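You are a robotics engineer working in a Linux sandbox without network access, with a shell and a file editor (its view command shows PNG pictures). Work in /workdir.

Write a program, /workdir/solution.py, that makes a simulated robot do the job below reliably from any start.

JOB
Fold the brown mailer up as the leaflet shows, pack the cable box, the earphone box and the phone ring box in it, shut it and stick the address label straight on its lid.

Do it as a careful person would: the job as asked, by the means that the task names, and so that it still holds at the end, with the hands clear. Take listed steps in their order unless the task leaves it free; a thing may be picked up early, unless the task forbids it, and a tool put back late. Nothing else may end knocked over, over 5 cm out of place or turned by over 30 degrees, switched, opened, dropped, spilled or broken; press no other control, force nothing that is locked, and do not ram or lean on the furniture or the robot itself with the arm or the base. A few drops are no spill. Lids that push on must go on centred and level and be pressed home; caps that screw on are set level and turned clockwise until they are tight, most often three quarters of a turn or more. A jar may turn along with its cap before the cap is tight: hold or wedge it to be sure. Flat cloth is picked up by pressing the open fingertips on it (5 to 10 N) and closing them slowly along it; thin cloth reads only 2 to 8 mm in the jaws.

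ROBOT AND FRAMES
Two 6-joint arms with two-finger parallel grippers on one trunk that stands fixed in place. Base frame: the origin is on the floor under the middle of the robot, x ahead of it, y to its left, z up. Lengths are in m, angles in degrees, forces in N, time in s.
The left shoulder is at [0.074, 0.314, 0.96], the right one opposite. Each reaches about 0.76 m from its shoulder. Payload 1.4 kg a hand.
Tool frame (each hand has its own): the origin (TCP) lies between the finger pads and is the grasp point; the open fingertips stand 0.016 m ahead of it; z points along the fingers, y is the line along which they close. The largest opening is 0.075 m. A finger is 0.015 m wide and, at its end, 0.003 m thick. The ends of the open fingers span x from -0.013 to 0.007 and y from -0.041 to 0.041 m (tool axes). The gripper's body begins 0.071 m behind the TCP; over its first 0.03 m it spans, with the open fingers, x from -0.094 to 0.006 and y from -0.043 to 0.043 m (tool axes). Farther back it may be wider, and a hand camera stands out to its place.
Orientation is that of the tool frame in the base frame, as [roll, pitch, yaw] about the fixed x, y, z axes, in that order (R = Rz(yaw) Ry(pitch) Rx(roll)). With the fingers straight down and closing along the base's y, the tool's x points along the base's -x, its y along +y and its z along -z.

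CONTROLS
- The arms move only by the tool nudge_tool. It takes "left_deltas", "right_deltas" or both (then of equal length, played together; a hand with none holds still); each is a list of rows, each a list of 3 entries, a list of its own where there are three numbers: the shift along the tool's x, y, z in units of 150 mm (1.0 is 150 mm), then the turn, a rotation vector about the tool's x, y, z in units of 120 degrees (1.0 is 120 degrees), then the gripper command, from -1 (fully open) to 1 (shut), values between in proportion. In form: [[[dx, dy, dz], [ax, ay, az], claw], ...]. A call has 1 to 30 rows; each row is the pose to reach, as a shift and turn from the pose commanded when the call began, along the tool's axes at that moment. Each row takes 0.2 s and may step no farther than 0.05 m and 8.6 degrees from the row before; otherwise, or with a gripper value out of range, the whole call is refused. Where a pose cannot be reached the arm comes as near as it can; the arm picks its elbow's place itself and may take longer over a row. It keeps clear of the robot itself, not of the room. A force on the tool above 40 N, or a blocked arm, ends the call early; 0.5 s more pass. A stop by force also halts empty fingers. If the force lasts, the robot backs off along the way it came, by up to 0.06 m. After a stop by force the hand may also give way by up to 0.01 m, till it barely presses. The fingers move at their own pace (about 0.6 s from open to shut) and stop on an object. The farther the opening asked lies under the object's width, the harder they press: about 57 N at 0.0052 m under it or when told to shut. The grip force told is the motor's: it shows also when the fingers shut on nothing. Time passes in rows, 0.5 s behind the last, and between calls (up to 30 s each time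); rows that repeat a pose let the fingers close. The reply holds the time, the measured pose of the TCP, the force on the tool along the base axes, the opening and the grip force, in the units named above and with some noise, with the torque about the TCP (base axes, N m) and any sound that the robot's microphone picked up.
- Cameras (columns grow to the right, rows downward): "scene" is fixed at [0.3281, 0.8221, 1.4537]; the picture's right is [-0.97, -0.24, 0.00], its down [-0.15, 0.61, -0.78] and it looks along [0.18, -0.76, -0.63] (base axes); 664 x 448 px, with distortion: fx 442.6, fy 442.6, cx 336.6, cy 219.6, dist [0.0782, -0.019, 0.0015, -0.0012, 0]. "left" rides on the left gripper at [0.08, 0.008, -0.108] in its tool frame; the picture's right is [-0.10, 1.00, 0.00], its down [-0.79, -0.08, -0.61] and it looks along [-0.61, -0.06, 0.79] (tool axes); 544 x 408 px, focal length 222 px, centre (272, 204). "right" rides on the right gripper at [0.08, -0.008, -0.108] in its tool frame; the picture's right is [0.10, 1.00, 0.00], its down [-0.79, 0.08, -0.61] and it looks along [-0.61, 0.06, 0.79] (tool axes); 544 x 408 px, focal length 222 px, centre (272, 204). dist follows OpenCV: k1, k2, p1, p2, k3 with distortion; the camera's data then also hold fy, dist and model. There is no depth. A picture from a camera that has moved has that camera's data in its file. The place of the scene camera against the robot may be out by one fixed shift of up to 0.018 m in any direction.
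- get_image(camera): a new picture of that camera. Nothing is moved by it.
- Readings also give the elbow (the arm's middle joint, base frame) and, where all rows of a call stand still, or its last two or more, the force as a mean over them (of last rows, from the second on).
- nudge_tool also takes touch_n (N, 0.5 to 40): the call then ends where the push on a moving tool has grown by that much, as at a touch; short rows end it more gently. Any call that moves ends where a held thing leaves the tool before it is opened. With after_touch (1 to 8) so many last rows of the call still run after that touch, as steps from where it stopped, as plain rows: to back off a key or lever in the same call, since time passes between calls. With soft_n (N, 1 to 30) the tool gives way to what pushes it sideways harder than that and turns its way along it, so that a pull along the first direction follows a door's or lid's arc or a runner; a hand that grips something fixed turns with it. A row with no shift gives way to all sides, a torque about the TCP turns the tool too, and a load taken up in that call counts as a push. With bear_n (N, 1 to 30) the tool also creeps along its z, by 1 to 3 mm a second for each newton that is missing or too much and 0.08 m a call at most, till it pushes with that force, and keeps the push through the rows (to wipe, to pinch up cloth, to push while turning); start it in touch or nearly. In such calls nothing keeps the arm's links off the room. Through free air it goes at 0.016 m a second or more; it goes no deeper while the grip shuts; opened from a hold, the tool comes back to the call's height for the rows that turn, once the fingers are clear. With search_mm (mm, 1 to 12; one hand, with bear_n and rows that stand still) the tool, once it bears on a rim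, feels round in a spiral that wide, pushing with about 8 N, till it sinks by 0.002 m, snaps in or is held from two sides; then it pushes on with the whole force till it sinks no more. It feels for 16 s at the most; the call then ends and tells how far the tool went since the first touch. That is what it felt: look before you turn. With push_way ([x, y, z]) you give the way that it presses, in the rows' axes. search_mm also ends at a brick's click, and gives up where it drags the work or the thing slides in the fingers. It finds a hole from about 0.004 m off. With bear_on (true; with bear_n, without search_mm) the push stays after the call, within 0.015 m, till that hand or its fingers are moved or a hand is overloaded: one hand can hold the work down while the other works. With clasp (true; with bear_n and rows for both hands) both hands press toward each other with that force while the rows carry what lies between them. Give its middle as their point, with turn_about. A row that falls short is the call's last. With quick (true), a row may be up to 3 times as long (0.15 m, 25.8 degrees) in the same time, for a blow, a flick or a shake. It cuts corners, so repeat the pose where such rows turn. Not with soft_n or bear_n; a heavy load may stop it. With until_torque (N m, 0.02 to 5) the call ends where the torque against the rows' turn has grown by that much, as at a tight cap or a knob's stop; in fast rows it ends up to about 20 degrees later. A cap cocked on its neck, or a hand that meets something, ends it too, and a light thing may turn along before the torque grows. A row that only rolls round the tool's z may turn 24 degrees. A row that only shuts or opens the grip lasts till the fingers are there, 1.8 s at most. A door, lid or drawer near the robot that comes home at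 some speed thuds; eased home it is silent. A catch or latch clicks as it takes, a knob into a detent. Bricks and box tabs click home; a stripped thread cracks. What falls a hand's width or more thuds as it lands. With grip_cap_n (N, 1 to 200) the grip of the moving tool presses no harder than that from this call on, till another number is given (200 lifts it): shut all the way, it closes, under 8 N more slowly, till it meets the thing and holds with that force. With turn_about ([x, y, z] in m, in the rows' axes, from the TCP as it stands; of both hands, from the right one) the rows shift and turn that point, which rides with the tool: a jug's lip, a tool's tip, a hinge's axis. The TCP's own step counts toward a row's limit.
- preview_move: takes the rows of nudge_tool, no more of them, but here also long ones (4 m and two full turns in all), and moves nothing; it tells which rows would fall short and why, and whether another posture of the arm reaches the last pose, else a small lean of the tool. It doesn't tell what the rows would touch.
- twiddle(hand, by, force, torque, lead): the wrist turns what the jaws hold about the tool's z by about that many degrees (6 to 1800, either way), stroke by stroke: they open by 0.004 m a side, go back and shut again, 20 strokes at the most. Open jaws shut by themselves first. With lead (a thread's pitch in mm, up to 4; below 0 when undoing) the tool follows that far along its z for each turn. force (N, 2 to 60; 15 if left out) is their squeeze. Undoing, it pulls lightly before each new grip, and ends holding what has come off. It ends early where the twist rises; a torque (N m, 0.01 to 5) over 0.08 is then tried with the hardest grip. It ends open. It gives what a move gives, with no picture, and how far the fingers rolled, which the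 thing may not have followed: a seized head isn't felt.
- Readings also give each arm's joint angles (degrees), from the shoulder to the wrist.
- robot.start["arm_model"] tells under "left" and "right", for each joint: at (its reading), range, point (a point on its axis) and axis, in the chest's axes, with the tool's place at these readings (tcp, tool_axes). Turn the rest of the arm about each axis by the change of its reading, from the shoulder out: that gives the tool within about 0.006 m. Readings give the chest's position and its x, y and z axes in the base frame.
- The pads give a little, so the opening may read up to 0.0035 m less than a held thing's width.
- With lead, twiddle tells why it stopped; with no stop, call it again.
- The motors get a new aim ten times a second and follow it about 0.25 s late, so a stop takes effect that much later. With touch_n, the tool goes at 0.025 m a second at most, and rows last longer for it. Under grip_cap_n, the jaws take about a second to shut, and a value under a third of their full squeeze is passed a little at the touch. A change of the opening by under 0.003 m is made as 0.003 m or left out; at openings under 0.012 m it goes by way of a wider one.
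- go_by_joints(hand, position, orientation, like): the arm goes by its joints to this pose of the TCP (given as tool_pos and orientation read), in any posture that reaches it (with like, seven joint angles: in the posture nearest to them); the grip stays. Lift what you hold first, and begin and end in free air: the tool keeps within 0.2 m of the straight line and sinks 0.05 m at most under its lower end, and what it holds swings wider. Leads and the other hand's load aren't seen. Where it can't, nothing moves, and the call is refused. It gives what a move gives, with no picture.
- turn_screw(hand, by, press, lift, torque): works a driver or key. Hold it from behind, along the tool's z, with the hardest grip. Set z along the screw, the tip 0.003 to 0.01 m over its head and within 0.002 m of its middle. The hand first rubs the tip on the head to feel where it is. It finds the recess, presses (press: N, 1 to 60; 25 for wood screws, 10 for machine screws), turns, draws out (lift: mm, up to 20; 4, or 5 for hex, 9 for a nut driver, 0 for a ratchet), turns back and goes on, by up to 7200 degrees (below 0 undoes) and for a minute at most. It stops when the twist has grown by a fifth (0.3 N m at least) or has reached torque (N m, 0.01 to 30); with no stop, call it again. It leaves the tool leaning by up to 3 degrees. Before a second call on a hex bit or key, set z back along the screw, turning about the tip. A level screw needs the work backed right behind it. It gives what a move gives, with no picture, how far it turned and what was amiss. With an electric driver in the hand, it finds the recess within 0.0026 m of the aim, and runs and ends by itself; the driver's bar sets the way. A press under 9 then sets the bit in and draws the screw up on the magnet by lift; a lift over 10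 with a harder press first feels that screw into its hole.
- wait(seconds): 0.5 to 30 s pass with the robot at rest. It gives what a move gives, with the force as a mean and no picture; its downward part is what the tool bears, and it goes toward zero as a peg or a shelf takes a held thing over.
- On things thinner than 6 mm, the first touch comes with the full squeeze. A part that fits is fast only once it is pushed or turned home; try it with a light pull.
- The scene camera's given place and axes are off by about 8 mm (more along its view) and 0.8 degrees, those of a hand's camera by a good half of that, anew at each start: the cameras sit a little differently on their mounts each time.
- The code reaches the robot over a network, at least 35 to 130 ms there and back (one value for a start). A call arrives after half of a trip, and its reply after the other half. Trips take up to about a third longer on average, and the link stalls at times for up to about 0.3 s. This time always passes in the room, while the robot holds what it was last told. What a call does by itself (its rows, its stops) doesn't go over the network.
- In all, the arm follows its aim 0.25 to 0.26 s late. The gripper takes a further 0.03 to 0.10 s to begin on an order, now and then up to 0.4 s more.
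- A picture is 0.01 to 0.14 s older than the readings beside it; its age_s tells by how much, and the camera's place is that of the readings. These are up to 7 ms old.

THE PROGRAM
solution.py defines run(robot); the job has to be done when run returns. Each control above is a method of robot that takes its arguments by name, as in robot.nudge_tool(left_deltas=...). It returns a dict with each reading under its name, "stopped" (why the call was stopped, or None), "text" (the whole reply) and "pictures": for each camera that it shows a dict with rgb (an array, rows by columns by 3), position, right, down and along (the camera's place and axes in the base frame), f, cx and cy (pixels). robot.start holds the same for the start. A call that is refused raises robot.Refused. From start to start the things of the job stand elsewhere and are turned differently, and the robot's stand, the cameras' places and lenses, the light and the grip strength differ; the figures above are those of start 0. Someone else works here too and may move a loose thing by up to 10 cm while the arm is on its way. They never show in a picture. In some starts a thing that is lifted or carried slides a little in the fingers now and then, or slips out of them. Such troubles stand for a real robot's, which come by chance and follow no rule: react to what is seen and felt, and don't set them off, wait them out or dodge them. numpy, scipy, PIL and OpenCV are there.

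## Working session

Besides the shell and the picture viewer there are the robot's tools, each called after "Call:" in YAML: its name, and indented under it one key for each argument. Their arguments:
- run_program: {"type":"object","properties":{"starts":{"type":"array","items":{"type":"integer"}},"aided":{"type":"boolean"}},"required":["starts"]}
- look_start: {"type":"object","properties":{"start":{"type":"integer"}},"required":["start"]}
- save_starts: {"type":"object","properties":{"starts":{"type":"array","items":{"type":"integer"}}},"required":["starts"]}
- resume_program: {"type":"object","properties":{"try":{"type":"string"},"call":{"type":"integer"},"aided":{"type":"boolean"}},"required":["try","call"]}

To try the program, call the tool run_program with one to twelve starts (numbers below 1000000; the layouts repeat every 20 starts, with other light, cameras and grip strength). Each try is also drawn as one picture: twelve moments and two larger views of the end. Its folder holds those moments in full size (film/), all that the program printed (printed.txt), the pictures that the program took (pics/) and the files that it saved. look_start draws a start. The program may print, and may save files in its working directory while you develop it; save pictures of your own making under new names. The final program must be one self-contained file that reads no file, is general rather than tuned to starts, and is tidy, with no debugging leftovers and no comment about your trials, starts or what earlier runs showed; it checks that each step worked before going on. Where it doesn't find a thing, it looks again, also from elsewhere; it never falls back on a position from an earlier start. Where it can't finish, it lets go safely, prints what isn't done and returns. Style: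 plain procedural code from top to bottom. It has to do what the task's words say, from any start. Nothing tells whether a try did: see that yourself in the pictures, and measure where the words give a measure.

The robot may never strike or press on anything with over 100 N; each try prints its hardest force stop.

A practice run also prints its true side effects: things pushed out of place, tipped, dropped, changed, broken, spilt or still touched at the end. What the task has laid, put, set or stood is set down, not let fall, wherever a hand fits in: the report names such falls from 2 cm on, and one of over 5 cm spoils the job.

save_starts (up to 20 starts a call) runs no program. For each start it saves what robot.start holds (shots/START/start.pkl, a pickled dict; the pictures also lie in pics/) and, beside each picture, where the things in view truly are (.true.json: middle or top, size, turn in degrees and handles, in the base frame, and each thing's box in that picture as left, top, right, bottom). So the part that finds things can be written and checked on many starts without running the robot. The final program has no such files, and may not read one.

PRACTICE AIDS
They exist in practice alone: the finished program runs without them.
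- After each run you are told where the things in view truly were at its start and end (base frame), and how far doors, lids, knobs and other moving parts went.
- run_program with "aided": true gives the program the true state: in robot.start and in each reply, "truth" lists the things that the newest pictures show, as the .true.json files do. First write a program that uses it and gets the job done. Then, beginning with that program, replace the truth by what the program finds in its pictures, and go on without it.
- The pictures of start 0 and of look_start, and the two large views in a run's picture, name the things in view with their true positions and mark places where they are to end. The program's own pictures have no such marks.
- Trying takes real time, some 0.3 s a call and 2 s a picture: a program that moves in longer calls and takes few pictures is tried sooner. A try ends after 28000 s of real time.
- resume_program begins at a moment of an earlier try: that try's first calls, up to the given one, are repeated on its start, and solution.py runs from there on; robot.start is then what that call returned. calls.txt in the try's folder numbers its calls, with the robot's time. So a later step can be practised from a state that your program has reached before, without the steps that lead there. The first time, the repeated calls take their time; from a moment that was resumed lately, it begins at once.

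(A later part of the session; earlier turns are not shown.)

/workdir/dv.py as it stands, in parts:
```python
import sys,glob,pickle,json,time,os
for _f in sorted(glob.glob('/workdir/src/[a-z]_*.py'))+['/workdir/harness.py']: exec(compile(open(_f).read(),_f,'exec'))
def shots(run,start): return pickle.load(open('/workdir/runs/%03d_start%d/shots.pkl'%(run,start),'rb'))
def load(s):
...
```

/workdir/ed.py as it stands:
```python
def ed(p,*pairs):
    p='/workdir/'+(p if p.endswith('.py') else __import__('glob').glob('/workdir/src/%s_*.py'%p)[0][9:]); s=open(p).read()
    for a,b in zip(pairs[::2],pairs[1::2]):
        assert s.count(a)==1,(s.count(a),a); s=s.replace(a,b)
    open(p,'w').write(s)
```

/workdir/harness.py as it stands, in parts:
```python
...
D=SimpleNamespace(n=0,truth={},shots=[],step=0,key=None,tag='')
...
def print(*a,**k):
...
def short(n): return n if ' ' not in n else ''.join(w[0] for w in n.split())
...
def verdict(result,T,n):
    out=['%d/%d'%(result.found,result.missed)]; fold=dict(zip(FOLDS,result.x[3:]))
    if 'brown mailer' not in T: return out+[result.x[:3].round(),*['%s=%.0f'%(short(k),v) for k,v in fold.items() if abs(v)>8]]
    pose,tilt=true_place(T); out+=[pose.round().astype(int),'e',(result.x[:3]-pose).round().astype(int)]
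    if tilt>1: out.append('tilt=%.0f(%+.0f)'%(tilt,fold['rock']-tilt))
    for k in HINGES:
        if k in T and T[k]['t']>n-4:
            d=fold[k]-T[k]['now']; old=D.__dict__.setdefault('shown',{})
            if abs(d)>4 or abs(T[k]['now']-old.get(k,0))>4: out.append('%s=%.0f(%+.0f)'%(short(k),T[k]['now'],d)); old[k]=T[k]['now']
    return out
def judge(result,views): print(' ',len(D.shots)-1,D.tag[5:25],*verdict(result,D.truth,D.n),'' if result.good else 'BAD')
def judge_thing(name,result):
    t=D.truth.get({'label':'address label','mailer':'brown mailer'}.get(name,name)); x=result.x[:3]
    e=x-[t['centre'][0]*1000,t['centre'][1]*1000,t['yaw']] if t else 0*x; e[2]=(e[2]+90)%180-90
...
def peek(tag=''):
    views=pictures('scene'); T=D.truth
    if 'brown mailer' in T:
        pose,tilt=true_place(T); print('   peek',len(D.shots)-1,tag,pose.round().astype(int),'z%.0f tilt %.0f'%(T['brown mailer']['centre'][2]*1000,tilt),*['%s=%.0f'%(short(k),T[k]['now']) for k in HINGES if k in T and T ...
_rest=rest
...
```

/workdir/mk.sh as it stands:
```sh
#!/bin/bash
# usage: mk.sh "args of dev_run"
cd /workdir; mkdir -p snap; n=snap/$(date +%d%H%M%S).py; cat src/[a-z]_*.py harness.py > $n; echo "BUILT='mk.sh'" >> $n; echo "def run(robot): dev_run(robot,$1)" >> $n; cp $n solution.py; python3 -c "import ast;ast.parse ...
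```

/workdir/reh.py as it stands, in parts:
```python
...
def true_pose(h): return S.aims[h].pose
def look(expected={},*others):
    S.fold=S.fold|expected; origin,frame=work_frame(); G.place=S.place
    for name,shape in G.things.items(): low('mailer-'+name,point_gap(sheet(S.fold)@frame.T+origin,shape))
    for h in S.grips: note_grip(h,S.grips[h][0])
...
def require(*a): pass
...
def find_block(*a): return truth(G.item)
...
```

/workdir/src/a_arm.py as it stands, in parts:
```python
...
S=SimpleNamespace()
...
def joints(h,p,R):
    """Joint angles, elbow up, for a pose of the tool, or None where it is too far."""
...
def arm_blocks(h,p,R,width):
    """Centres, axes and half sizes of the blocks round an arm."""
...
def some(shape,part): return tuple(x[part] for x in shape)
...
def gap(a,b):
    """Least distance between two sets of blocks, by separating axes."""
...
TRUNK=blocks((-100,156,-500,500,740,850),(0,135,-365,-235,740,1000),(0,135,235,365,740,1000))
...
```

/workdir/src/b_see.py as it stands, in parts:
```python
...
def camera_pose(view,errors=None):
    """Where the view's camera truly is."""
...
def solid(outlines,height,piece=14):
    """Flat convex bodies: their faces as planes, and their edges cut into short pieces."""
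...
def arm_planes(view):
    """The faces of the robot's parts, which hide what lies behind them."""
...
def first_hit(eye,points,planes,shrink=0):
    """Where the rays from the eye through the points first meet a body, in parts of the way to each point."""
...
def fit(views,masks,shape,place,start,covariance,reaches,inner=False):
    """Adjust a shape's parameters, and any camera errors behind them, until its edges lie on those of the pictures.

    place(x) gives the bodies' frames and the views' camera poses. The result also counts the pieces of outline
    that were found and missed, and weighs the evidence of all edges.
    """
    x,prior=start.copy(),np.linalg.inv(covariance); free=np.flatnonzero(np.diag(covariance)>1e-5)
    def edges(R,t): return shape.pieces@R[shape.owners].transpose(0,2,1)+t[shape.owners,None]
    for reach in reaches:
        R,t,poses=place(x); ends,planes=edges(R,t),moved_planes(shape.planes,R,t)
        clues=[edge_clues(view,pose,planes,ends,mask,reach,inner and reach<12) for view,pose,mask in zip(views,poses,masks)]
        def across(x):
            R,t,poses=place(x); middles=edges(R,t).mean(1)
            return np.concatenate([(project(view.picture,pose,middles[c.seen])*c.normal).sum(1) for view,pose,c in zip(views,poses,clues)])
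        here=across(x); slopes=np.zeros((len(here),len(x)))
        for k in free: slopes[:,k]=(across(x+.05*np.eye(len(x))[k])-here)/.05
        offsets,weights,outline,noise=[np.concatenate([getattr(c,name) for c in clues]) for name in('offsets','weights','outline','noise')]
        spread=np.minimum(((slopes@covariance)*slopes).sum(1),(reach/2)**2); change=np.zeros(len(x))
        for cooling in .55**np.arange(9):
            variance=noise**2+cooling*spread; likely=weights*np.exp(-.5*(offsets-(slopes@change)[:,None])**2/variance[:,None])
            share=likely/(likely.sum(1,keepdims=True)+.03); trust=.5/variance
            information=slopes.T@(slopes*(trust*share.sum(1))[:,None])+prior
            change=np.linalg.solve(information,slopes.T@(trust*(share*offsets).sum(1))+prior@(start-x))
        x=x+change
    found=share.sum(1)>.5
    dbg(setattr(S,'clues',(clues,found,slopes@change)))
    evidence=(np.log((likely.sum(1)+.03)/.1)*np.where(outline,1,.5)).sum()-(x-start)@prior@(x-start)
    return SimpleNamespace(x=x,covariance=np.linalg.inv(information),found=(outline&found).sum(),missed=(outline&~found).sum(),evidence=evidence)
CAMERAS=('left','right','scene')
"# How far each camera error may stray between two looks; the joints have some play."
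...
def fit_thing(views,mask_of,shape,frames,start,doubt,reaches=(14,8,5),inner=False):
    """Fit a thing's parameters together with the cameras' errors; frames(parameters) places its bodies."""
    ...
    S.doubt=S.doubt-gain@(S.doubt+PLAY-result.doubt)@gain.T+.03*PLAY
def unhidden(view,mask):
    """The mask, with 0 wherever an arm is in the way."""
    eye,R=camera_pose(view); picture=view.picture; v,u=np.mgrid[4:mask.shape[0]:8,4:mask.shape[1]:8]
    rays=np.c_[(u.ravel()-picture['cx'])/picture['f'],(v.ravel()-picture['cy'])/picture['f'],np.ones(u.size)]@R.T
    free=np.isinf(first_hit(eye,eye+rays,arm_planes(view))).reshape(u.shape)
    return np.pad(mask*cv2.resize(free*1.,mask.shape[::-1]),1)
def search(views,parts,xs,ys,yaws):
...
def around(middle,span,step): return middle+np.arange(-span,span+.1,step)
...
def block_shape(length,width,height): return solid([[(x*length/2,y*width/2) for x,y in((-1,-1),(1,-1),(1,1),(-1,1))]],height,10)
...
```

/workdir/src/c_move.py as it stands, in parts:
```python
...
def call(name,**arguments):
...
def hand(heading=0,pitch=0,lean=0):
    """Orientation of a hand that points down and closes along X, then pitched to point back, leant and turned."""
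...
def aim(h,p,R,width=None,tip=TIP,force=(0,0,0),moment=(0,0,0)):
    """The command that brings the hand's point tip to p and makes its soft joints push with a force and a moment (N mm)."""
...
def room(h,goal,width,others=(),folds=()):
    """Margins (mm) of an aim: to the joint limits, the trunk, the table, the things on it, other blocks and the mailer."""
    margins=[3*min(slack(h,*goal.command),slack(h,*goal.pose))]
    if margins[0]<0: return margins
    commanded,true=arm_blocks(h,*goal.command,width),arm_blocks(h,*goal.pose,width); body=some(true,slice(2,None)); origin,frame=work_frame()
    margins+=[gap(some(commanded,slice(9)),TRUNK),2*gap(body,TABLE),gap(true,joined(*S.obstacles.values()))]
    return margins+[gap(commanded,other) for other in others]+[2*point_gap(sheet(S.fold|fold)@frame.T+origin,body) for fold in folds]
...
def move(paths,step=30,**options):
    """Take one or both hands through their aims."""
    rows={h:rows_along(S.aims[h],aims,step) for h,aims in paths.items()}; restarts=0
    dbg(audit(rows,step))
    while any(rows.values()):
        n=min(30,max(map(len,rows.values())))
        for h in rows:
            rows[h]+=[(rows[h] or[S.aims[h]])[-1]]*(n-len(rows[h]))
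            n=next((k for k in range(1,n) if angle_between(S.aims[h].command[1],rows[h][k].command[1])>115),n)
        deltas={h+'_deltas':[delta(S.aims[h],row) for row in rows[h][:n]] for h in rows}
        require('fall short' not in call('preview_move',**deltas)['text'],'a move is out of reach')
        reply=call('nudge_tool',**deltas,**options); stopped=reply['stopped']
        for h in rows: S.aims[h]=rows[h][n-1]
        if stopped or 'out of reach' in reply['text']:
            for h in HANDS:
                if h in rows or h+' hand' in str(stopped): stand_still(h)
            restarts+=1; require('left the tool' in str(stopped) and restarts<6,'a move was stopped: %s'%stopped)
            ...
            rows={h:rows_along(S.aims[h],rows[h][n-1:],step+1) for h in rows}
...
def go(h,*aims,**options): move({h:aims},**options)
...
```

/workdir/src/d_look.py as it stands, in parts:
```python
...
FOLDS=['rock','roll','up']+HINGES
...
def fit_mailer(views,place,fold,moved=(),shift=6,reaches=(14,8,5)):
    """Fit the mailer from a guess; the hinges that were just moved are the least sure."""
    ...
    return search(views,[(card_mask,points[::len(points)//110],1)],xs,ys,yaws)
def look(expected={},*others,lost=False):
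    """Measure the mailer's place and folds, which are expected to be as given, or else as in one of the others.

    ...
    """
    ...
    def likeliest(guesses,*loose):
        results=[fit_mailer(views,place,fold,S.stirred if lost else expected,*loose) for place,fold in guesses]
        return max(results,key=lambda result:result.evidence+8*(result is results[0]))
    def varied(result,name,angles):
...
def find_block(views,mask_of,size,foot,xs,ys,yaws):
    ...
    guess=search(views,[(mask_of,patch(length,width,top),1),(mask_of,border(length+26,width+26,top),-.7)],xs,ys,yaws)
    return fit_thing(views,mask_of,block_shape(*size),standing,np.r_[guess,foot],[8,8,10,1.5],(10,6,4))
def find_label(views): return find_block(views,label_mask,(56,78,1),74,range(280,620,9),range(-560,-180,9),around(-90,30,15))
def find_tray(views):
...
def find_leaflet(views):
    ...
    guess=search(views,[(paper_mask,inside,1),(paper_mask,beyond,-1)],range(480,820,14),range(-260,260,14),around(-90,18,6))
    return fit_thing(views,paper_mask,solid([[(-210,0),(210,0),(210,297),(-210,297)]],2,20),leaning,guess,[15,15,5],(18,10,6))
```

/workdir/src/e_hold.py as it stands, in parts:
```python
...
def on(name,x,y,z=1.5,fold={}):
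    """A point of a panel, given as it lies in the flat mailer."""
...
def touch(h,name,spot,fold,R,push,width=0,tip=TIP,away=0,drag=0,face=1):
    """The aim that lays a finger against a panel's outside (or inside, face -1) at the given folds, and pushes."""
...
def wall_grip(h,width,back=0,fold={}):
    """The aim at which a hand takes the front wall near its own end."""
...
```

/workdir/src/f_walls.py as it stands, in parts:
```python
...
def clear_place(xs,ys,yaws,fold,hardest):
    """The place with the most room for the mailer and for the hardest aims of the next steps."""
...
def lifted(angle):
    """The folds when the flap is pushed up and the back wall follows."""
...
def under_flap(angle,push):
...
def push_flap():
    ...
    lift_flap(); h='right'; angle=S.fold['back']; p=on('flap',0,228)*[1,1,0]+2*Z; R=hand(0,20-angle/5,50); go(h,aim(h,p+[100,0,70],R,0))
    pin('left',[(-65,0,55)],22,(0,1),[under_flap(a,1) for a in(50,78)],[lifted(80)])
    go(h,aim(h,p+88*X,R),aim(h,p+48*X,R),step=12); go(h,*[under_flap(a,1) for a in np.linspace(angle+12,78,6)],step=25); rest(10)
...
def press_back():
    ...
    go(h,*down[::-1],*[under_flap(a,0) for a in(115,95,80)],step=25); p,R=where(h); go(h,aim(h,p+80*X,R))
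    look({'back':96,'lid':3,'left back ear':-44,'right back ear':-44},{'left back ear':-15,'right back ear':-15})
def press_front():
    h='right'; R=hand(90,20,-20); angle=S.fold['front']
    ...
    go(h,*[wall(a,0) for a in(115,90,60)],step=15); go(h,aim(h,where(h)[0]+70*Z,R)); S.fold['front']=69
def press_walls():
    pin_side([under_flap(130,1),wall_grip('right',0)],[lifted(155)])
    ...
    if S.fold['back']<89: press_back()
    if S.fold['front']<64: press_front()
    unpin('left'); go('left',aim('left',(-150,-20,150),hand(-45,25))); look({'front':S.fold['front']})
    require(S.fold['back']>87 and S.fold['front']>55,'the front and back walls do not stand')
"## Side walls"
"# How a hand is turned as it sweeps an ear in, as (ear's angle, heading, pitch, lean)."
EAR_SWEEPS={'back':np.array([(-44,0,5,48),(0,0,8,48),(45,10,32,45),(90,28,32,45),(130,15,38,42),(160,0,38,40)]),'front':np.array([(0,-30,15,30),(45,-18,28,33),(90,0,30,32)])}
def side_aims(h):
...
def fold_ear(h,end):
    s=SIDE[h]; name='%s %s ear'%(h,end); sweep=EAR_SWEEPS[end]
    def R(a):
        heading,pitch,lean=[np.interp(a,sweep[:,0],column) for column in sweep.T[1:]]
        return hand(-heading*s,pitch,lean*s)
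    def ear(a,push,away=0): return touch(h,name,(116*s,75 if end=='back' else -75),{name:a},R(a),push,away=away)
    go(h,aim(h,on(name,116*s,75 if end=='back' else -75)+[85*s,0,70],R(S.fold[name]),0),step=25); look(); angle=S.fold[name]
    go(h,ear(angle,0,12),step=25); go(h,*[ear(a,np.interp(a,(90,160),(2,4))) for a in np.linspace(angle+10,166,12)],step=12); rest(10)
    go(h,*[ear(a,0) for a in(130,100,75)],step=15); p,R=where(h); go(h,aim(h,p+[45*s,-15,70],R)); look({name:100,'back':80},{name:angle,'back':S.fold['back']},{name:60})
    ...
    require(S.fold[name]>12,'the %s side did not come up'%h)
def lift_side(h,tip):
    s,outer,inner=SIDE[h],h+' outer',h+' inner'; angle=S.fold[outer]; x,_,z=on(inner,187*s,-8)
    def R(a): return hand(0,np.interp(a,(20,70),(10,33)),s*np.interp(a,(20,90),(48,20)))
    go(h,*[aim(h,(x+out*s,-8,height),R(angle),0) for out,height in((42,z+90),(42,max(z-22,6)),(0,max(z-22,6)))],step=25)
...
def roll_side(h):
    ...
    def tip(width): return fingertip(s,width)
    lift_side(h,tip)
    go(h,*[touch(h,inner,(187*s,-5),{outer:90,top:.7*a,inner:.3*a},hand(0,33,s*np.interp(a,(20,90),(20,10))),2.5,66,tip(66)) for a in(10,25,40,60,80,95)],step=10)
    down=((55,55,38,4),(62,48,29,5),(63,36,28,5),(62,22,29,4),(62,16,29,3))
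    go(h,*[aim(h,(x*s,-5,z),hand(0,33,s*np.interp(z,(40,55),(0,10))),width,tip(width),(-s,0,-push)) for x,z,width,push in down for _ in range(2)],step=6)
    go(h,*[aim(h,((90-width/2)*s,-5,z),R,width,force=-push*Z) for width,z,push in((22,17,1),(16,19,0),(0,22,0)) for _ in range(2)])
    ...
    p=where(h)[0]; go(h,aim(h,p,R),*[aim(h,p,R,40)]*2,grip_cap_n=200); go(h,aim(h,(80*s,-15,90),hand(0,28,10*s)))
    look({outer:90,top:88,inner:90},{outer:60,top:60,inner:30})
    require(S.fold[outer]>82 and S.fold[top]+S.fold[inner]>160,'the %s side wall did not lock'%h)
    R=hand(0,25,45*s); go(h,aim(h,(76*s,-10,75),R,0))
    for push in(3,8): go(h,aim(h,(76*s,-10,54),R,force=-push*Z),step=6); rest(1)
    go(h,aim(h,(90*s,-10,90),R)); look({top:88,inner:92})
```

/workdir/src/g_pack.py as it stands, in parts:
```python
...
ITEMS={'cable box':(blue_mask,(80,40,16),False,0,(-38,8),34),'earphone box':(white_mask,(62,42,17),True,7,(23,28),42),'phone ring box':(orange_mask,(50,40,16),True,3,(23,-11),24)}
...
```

View /workdir/v/a.png

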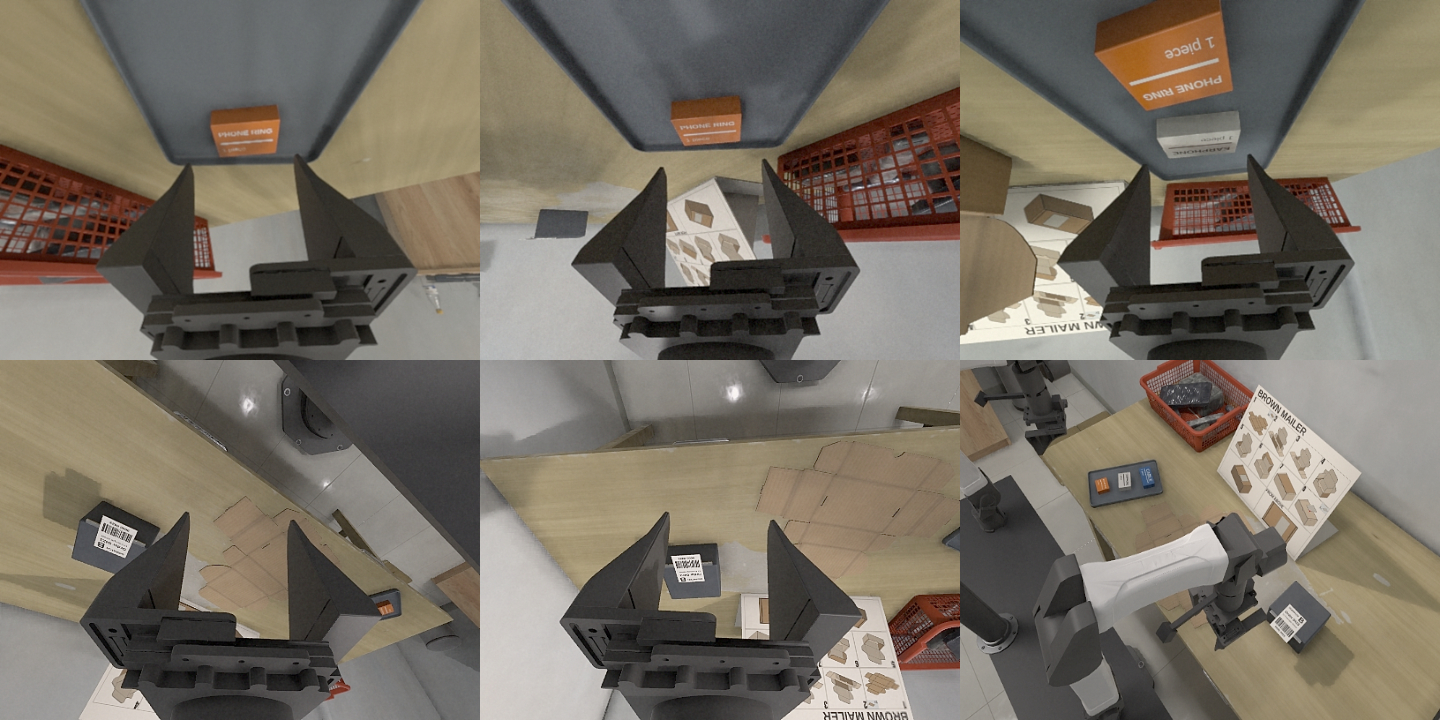

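```bash
cd /workdir; cat > t.py <<'EOF'
from dv import *
s=shots(88,10)[16]; load(s); h='left'; push=22; force=(0,1,-push); path=[under_flap(a,1) for a in(50,78)]
others=[arm_blocks('right',*goal.command,0) for goal in path]
for heading in(0,45,90):
  for pitch in(5,10,15,25,35):
    g=aim(h,(-65,0,3),hand(-heading,pitch),force=force); print(heading,pitch,np.array(room(h,g,55,others,[lifted(80)])).round(),joints(h,*g.command).round())
EOF
python3 t.py; grep -rh "fall short" runs/0[3-8]*/printed.txt runs/0[3-8]*/log.txt 2>/dev/null | cut -c1-400 | sort | uniq | head -5
```

```text
0 5 [161.  58. 132. 165.  88.  30. -49.] [ 38.  44. 106.  31.  97.  38.]
0 10 [179.  41. 129. 170.  93.  33. -40.] [ 40.  41. 111.  28.  99.  39.]
0 15 [175.  23. 125. 176.  93.  52. -16.] [ 41.  38. 117.  24. 101.  40.]
0 25 [146.  -9. 110. 188. 121.  85.  11.] [ 45.  34. 126.  16. 106.  42.]
0 35 [121. -35.  62. 202. 154. 114.  35.] [ 49.  31. 135.   7. 111.  43.]
45 5 [156.  84. 132. 203.  70.  11. -55.] [ 41.  45. 104.  31.  91.  -4.]
45 10 [181.  70. 129. 205.  84.  33. -41.] [ 41.  41. 112.  26.  91.  -5.]
45 15 [170.  55. 125. 215.  98.  55. -24.] [ 41.  37. 118.  20.  90.  -5.]
45 25 [132.  26. 110. 219. 131.  98. -14.] [ 40.  32. 131.   9.  90.  -5.]
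45 35 [ 97.  -1.  62. 220. 172. 138.   1.] [ 40.  29. 143.  -4.  89.  -5.]
90 5 [161. 110. 132. 179.  57.  21. -24.] [ 44.  43. 107.  32.  85. -47.]
90 10 [176. 107. 129. 176.  77.  36. -22.] [ 42.  41. 111.  29.  83. -48.]
90 15 [178. 102. 125. 173.  97.  49. -31.] [ 40.  38. 116.  26.  80. -50.]
90 25 [154.  94. 110. 162. 137.  76. -32.] [ 36.  35. 124.  19.  75. -52.]
90 35 [134.  87.  62. 146. 160. 113.  -4.] [ 31.  33. 130.  12.  69. -54.]
TROUBLE left hand would fall short: row 15 (row 15: the arm would meet the robot's body; short by 0.022 m and 0.0 degrees; no clear posture reaches the last pose from here; it does with the tool turned by [-1
TROUBLE left hand would fall short: row 15, 16 (row 15: joint 6 at its end (1 is at the shoulder); short by 0.008 m and 0.0 degrees; no clear posture reaches the last pose from here; it does with the tool tur
TROUBLE left hand would fall short: row 15, 16 (row 15: the arm would meet the robot's body; short by 0.015 m and 0.0 degrees; no clear posture reaches the last pose from here; it does with the tool turned by
TROUBLE right hand would fall short: row 12, 13 (row 12: the arm would meet the robot's body; short by 0.02 m and 4.0 degrees; another posture of the arm reaches the last pose)
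TROUBLE right hand would fall short: row 14, 15, 16 (row 14: joint 6 at its end (1 is at the shoulder); short by 0.008 m and 4.0 degrees; no clear posture reaches the last pose from here)
```

```bash
cd /workdir; cat > /tmp/e1.py <<'EOF'
from ed import ed
ed('c',"margins+=[gap(some(commanded,slice(9)),TRUNK),","margins+=[gap(some(commanded,slice(9)),TRUNK)-5,",
"""        require('fall short' not in call('preview_move',**deltas)['text'],'a move is out of reach')
""","""        preview=call('preview_move',**deltas)['text']; require('fall short' not in preview,preview)
""")
ed('b','''def unhidden(view,mask):
    """The mask, with 0 wherever an arm is in the way."""
    eye,R=camera_pose(view); picture=view.picture; v,u=np.mgrid[4:mask.shape[0]:8,4:mask.shape[1]:8]
    rays=np.c_[(u.ravel()-picture['cx'])/picture['f'],(v.ravel()-picture['cy'])/picture['f'],np.ones(u.size)]@R.T
    free=np.isinf(first_hit(eye,eye+rays,arm_planes(view))).reshape(u.shape)
''','''def coarse_rays(view,pose):
    """Points on the rays through every eighth pixel, row by row."""
    picture=view.picture; v,u=np.mgrid[4:view.light.shape[0]:8,4:view.light.shape[1]:8]
    return pose[0]+np.c_[(u.ravel()-picture['cx'])/picture['f'],(v.ravel()-picture['cy'])/picture['f'],np.ones(u.size)]@pose[1].T
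def covered_area(view,pose,planes,mask):
    """How much of the mask the bodies explain; what they cover outside it counts against them."""
    rays=coarse_rays(view,pose); hit=first_hit(pose[0],rays,planes); covered=np.isfinite(hit)
    return mask[4::8,4::8].ravel()[covered]@np.isinf(first_hit(pose[0],rays[covered],arm_planes(view)))
def unhidden(view,mask):
    """The mask, with 0 wherever an arm is in the way."""
    pose=camera_pose(view); free=np.isinf(first_hit(pose[0],coarse_rays(view,pose),arm_planes(view))).reshape(mask[4::8,4::8].shape)
''','''-(x-start)@prior@(x-start)
''','''-(x-start)@prior@(x-start)
    evidence+=.15*sum(covered_area(view,pose,planes,mask) for view,pose,mask in zip(views,poses,masks))
''')
ed('d','''    return fit_thing(views,mask_of,block_shape(*size),standing,np.r_[guess,foot],[8,8,10,1.5],(10,6,4))
''','''    guesses=[np.r_[guess+[0,0,turn],foot] for turn in(0,90) if turn==0 or np.ptp(yaws)>90]
    return max((fit_thing(views,mask_of,block_shape(*size),standing,guess,[8,8,10,1.5],(14,10,6,4)) for guess in guesses),key=lambda result:result.evidence)
''','''    return fit_thing(views,paper_mask,solid([[(-210,0),(210,0),(210,297),(-210,297)]],2,20),leaning,guess,[15,15,5],(18,10,6))
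''','''    result=fit_thing(views,paper_mask,solid([[(-210,0),(210,0),(210,297),(-210,297)]],2,20),leaning,guess,[15,15,5],(18,10,6))
    result.good=result.found>max(25,1.5*result.missed)
    return result
''')
ed('f',"[(-65,0,55)],22","[(-65,y,55) for y in(0,-15)],22",
"'front':np.array([(0,-30,15,30),(45,-18,28,33),(90,0,30,32)])","'front':np.array([(0,-30,15,30),(45,-18,28,33),(90,0,30,28),(140,0,26,14)])",
'''    def ear(a,push,away=0): return touch(h,name,(116*s,75 if end=='back' else -75),{name:a},R(a),push,away=away)
    go(h,aim(h,on(name,116*s,75 if end=='back' else -75)+[85*s,0,70]''','''    def ear(a,push,away=0): return touch(h,name,spot,{name:a},R(a),push,away=away)
    go(h,aim(h,on(name,*spot)+[85*s,0,70]''',"sweep=EAR_SWEEPS[end]\n","sweep=EAR_SWEEPS[end]; spot=(116*s,75 if end=='back' else -81)\n",
"hand(0,33,s*np.interp(a,(20,90),(20,10))),2.5","hand(0,33,20*s),2.5",
'''    down=((55,55,38,4),(62,48,29,5),(63,36,28,5),(62,22,29,4),(62,16,29,3))
    go(h,*[aim(h,(x*s,-5,z),hand(0,33,s*np.interp(z,(40,55),(0,10))),width''','''    down=((55,55,41,4),(62,48,32,5),(63,36,29,5),(62,22,29,4),(62,16,29,3))
    go(h,*[aim(h,(x*s,-5,z),hand(0,33,s*np.interp(z,(25,52),(0,20))),width''',
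'''    lift_side(h,tip)
    go(h,*[touch(h,inner,(187*s,-5),{outer:90,top:.7*a,inner:.3*a},hand(0,33,20*s),2.5,66,tip(66)) for a in(10,25,40,60,80,95)],step=10)
''','''    if S.fold[top]+S.fold[inner]<45:
        lift_side(h,tip)
        go(h,*[touch(h,inner,(187*s,-5),{outer:90,top:.7*a,inner:.3*a},hand(0,33,20*s),2.5,66,tip(66)) for a in(10,25,40,60,80,95)],step=10)
    else: go(h,*[aim(h,(x*s,-5,z),hand(0,33,20*s),66,tip(66)) for x,z in((125,125),(105,85),(75,72),(52,65))],step=15)
''','''    look({outer:90,top:88,inner:90},{outer:60,top:60,inner:30})
    require(S.fold[outer]>82''','''    look({outer:90,top:84,inner:95,h+' back ear':90,h+' front ear':90},{outer:52,top:50,inner:42},{outer:15,top:80,inner:10},{outer:45,top:5,inner:5})
    require(pinched and S.fold[outer]>82''',"look({top:88,inner:92})","look()")
ed('harness.py',"""            if abs(d)>4 or abs(T[k]['now']-old.get(k,0))>4: out.append('%s=%.0f(%+.0f)'%(short(k),T[k]['now'],d)); old[k]=T[k]['now']
""","""            o=old.get(k,(0,0))
            if abs(d-o[1])>(12 if k[-3:] in('top','ner') else 5) or abs(T[k]['now']-o[0])>5: out.append('%s=%.0f(%+.0f)'%(short(k),T[k]['now'],d)); old[k]=T[k]['now'],d
""","abs(T[k]['now']-S.fold[k])>4]","abs(T[k]['now']-S.fold[k])>11]",
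"def judge(result,views): print(' ',len(D.shots)-1,D.tag[5:25],*verdict(result,D.truth,D.n),'' if result.good else 'BAD')",
"""def judge(result,views):
    v=verdict(result,D.truth,D.n); key=np.r_[v[1],v[3]] if len(v)>3 and v[2] is 'e' else None; last=getattr(D,'last',None)
    if key is None or last is None or len(v)>4 or abs(key-last).max()>4 or not result.good or result.missed>.15*result.found: print(' ',len(D.shots)-1,D.tag[5:].split('<')[0],*v,'' if result.good else 'BAD'); D.last=key""".replace("v[2] is 'e'","isinstance(v[2],str) and v[2]=='e'"))
ed('reh.py',"def look(expected={},*others):","def look(expected={},*others,lost=False):")
EOF
python3 /tmp/e1.py; cat > t.py <<'EOF'
from dv import *
for k,i in((0,46),(10,48),(14,47),(10,55),(0,34),(0,49),(0,53),(0,37),(10,58),(14,57)):
    s=shots(88,k)[i]; views=load(s); a=s['args']; ex=a['expected']; oth=a['others']
    if 'roll' in s['tag']:
        h=list(ex)[0].split()[0]; outer,top,inner=h+' outer',h+' top',h+' inner'; ex={outer:90,top:84,inner:95,h+' back ear':90,h+' front ear':90}; oth=({outer:52,top:50,inner:42},{outer:15,top:80,inner:10},{outer:45,top:5,inner:5})
    out=[]; t0=time.time()
    for o in({},*oth):
        r=fit_mailer(views,S.place,S.fold|ex|o,ex); f=dict(zip(FOLDS,r.x[3:])); out.append('%s ev%.0f'%([round(f[n]) for n in list(ex)[:3]],r.evidence))
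    print(k,i,[round(s['truth'][n]['now']) for n in list(ex)[:3]],*out,'%.1fs'%(time.time()-t0))
for k,i,name in((0,70,'phone ring box'),(10,75,'phone ring box'),(10,80,'phone ring box'),(14,68,'earphone box'),(0,58,'cable box'),(0,64,'earphone box')):
    s=shots(88,k)[i]; views=load(s); t=s['truth'][name]; c=np.array(t['centre'])*1000; mask,size=ITEMS[name][:2]
    D.shots=[0]; judge_thing(name,find_block(views,mask,size,4,around(c[0]+4,108,9),around(c[1]-3,108,9),range(0,180,15)))
EOF
python3 t.py
```

```text
0 46 [68, 89] [95, 88] ev472 [-1, 88] ev472 [71, 88] ev473 0.9s
10 48 [66, 89] [95, 87] ev469 [0, 87] ev475 [69, 87] ev481 1.1s
14 47 [65, 89] [95, 87] ev512 [-1, 87] ev514 [66, 87] ev527 1.0s
10 55 [95, 89] [95, 87] ev482 [88, 87] ev472 [63, 87] ev467 1.0s
0 34 [91, 80] [89, 81] ev515 [0, 81] ev505 [76, 81] ev509 1.0s
0 49 [50, 49, 43] [99, 78, 92] ev280 [51, 50, 42] ev337 [26, 79, 9] ev250 [51, -6, -5] ev235 1.1s
0 53 [9, 89, 5] [93, 87, 98] ev318 [49, 58, 52] ev286 [9, 88, 7] ev393 [31, 1, 4] ev294 1.2s
0 37 [90, 79, 100] [91, 84, 96] ev402 [56, 53, 42] ev297 [39, 78, 4] ev287 [49, 12, 21] ev264 1.3s
10 58 [90, 80, 99] [90, 83, 94] ev340 [50, 49, 45] ev221 [-8, 83, 13] ev196 [49, 5, 5] ev182 1.2s
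14 57 [90, 81, 98] [90, 84, 94] ev384 [51, 48, 43] ev264 [-6, 83, 14] ev238 [50, 1, 0] ev229 1.2s
  0 phone ring box 33/0 [539 451 153   4] e [-11   3   1] tilt 0 
  0 phone ring box 22/0 [619 242  44   4] e [3 0 0] tilt 0 
  0 phone ring box 22/0 [620 239 224   4] e [ 4 -3  0] tilt 0 
  0 earphone box 24/0 [378 317 101   4] e [-19  12   2] tilt 0 
  0 cable box 32/6 [454 320 150   4] e [-9  2  1] tilt 0 
  0 earphone box 38/2 [496 385 142   5] e [-11   2   1] tilt 0 
```

```bash
cd /workdir; cp src/f_walls.py /tmp/f_before.py; cat > /tmp/e1.py <<'EOF'
from ed import ed
import re
s=open('/workdir/src/f_walls.py').read(); a=s.index('def press_front'); b=s.index('def press_walls')
open('/workdir/src/f_walls.py','w').write(s[:a]+s[b:])
ed('f',"""    if S.fold['front']<64: press_front()
""","","S.fold['back']>87 and S.fold['front']>55","S.fold['back']>87 and S.fold['front']>38",
"look({'back':96,'lid':3,","look({'back':98,'lid':3,'front':49,",
"for a in np.linspace(angle+10,166,12)],step=12)","for a in(*np.linspace(angle+10,166,12),130,100,120,135,150,166)],step=12)")
ed('d',"result.evidence+8*","result.evidence+4*")
EOF
python3 /tmp/e1.py; (python3 reh.py 4-13 0 3 4 8 &  python3 reh.py 4-13 10 14 15 19; wait) 2>&1 | cut -c1-220
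```

```text
0 t=425 push_flap [335   0 -90]: feeder r 7@push_flap:88
   fold_earsle [ 385 -100 -100]: slack r -9@take_wall:35, trunk r -60@take_wall:35
10 t=421 fold_earsle [ 385  -60 -100]: slack r -4@take_wall:35, trunk r -35@take_wall:35
14 t=417 fold_earsle [ 378  -80 -100]: slack r -7@take_wall:35, trunk r -50@take_wall:35, leaflet l 1@fold_ear:150
15 t=419 fold_earsle [ 378 -120 -100]: slack r -12@take_wall:35, trunk r -71@take_wall:35
3 t=422 fold_earsle [ 378 -120 -100]: slack r -12@take_wall:35, trunk r -71@take_wall:35
4 t=418 fold_earsle [ 385  -70 -100]: slack r -5@take_wall:35, trunk r -43@take_wall:35
   roll_sideri [378  40 -90]: trunk r 4@roll_side:185
19 t=421 fold_earsle [ 378  -60 -100]: slack r -4@take_wall:35, trunk r -36@take_wall:35
8 t=421 fold_earsle [ 378   20 -100]: trunk r -0@take_wall:35
```

```bash
cd /workdir; cat > /tmp/e1.py <<'EOF'
from ed import ed
ed('e','''    if h in S.grips: return
    go(h,wall_grip(h,50,75),step=25); look(); go(h,wall_grip(h,50,60),wall_grip(h,50),step=25); go(h,*[wall_grip(h,0)]*3)
''','''    """Pinch the front wall; where it leans far out, the closing fingers draw it up."""
    if h in S.grips: return
    lean=max(69-S.fold['front']-S.fold['rock'],0); width=min(50+lean,75)
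    go(h,wall_grip(h,width,70,{'front':S.fold['front']+lean}),step=25); look(); S.fold['front']+=lean
    go(h,wall_grip(h,width,55),wall_grip(h,width),step=25); go(h,*[wall_grip(h,0)]*3)
''')
ed('f',"clear_place((385,378),range(-120,120,10),(-90,-100),{'rock':0,'front':100}","clear_place((392,385),range(-120,120,10),(-90,-100),{'rock':0,'front':100}")
EOF
python3 /tmp/e1.py; (python3 reh.py 4-13 0 3 4 8 1 2 5 6 7 9 &  python3 reh.py 4-13 10 14 15 19 11 12 13 16 17 18; wait) 2>&1 | cut -c1-220
```

```text
0 t=424 push_flap [335   0 -90]: feeder r 7@push_flap:88
10 t=420 
14 t=416 fold_earsle [ 385  -80 -100]: leaflet l -5@fold_ear:150
3 t=421 
15 t=419 
4 t=417 roll_sideri [378  40 -90]: trunk r 4@roll_side:185
19 t=420 
8 t=420 
11 t=421 push_flap [325  30 -90]: feeder r 6@push_flap:88
   roll_sideri [ 385  150 -100]: trunk r 5@roll_side:185
1 t=422 
12 t=420 
2 t=422 
13 t=421 
5 t=420 
6 t=418 push_flap [ 275   30 -100]: feeder r 7@push_flap:88
   roll_sideri [ 385  140 -100]: trunk r 4@roll_side:185
16 t=418 
7 t=419 
17 t=420 
9 t=420 
18 t=417 
```

```bash
cd /workdir; cat > /tmp/e1.py <<'EOF'
from ed import ed
ed('f',"((125*s,100,60),hand(0,5,48*s)),","((125*s,100,60),hand(0,5,48*s)),((195*s,75,95),hand(0,5,48*s)),")
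EOF
python3 /tmp/e1.py; (python3 reh.py 4-13 14 &  python3 reh.py 4-13 6; wait) 2>&1 | cut -c1-220; ./mk.sh 99,True
```

```text
6 t=418 push_flap [ 275   30 -100]: feeder r 7@push_flap:88
   roll_sideri [ 385  140 -100]: trunk r 4@roll_side:185
14 t=416 fold_earsle [ 385  -80 -100]: leaflet l -5@fold_ear:150
```

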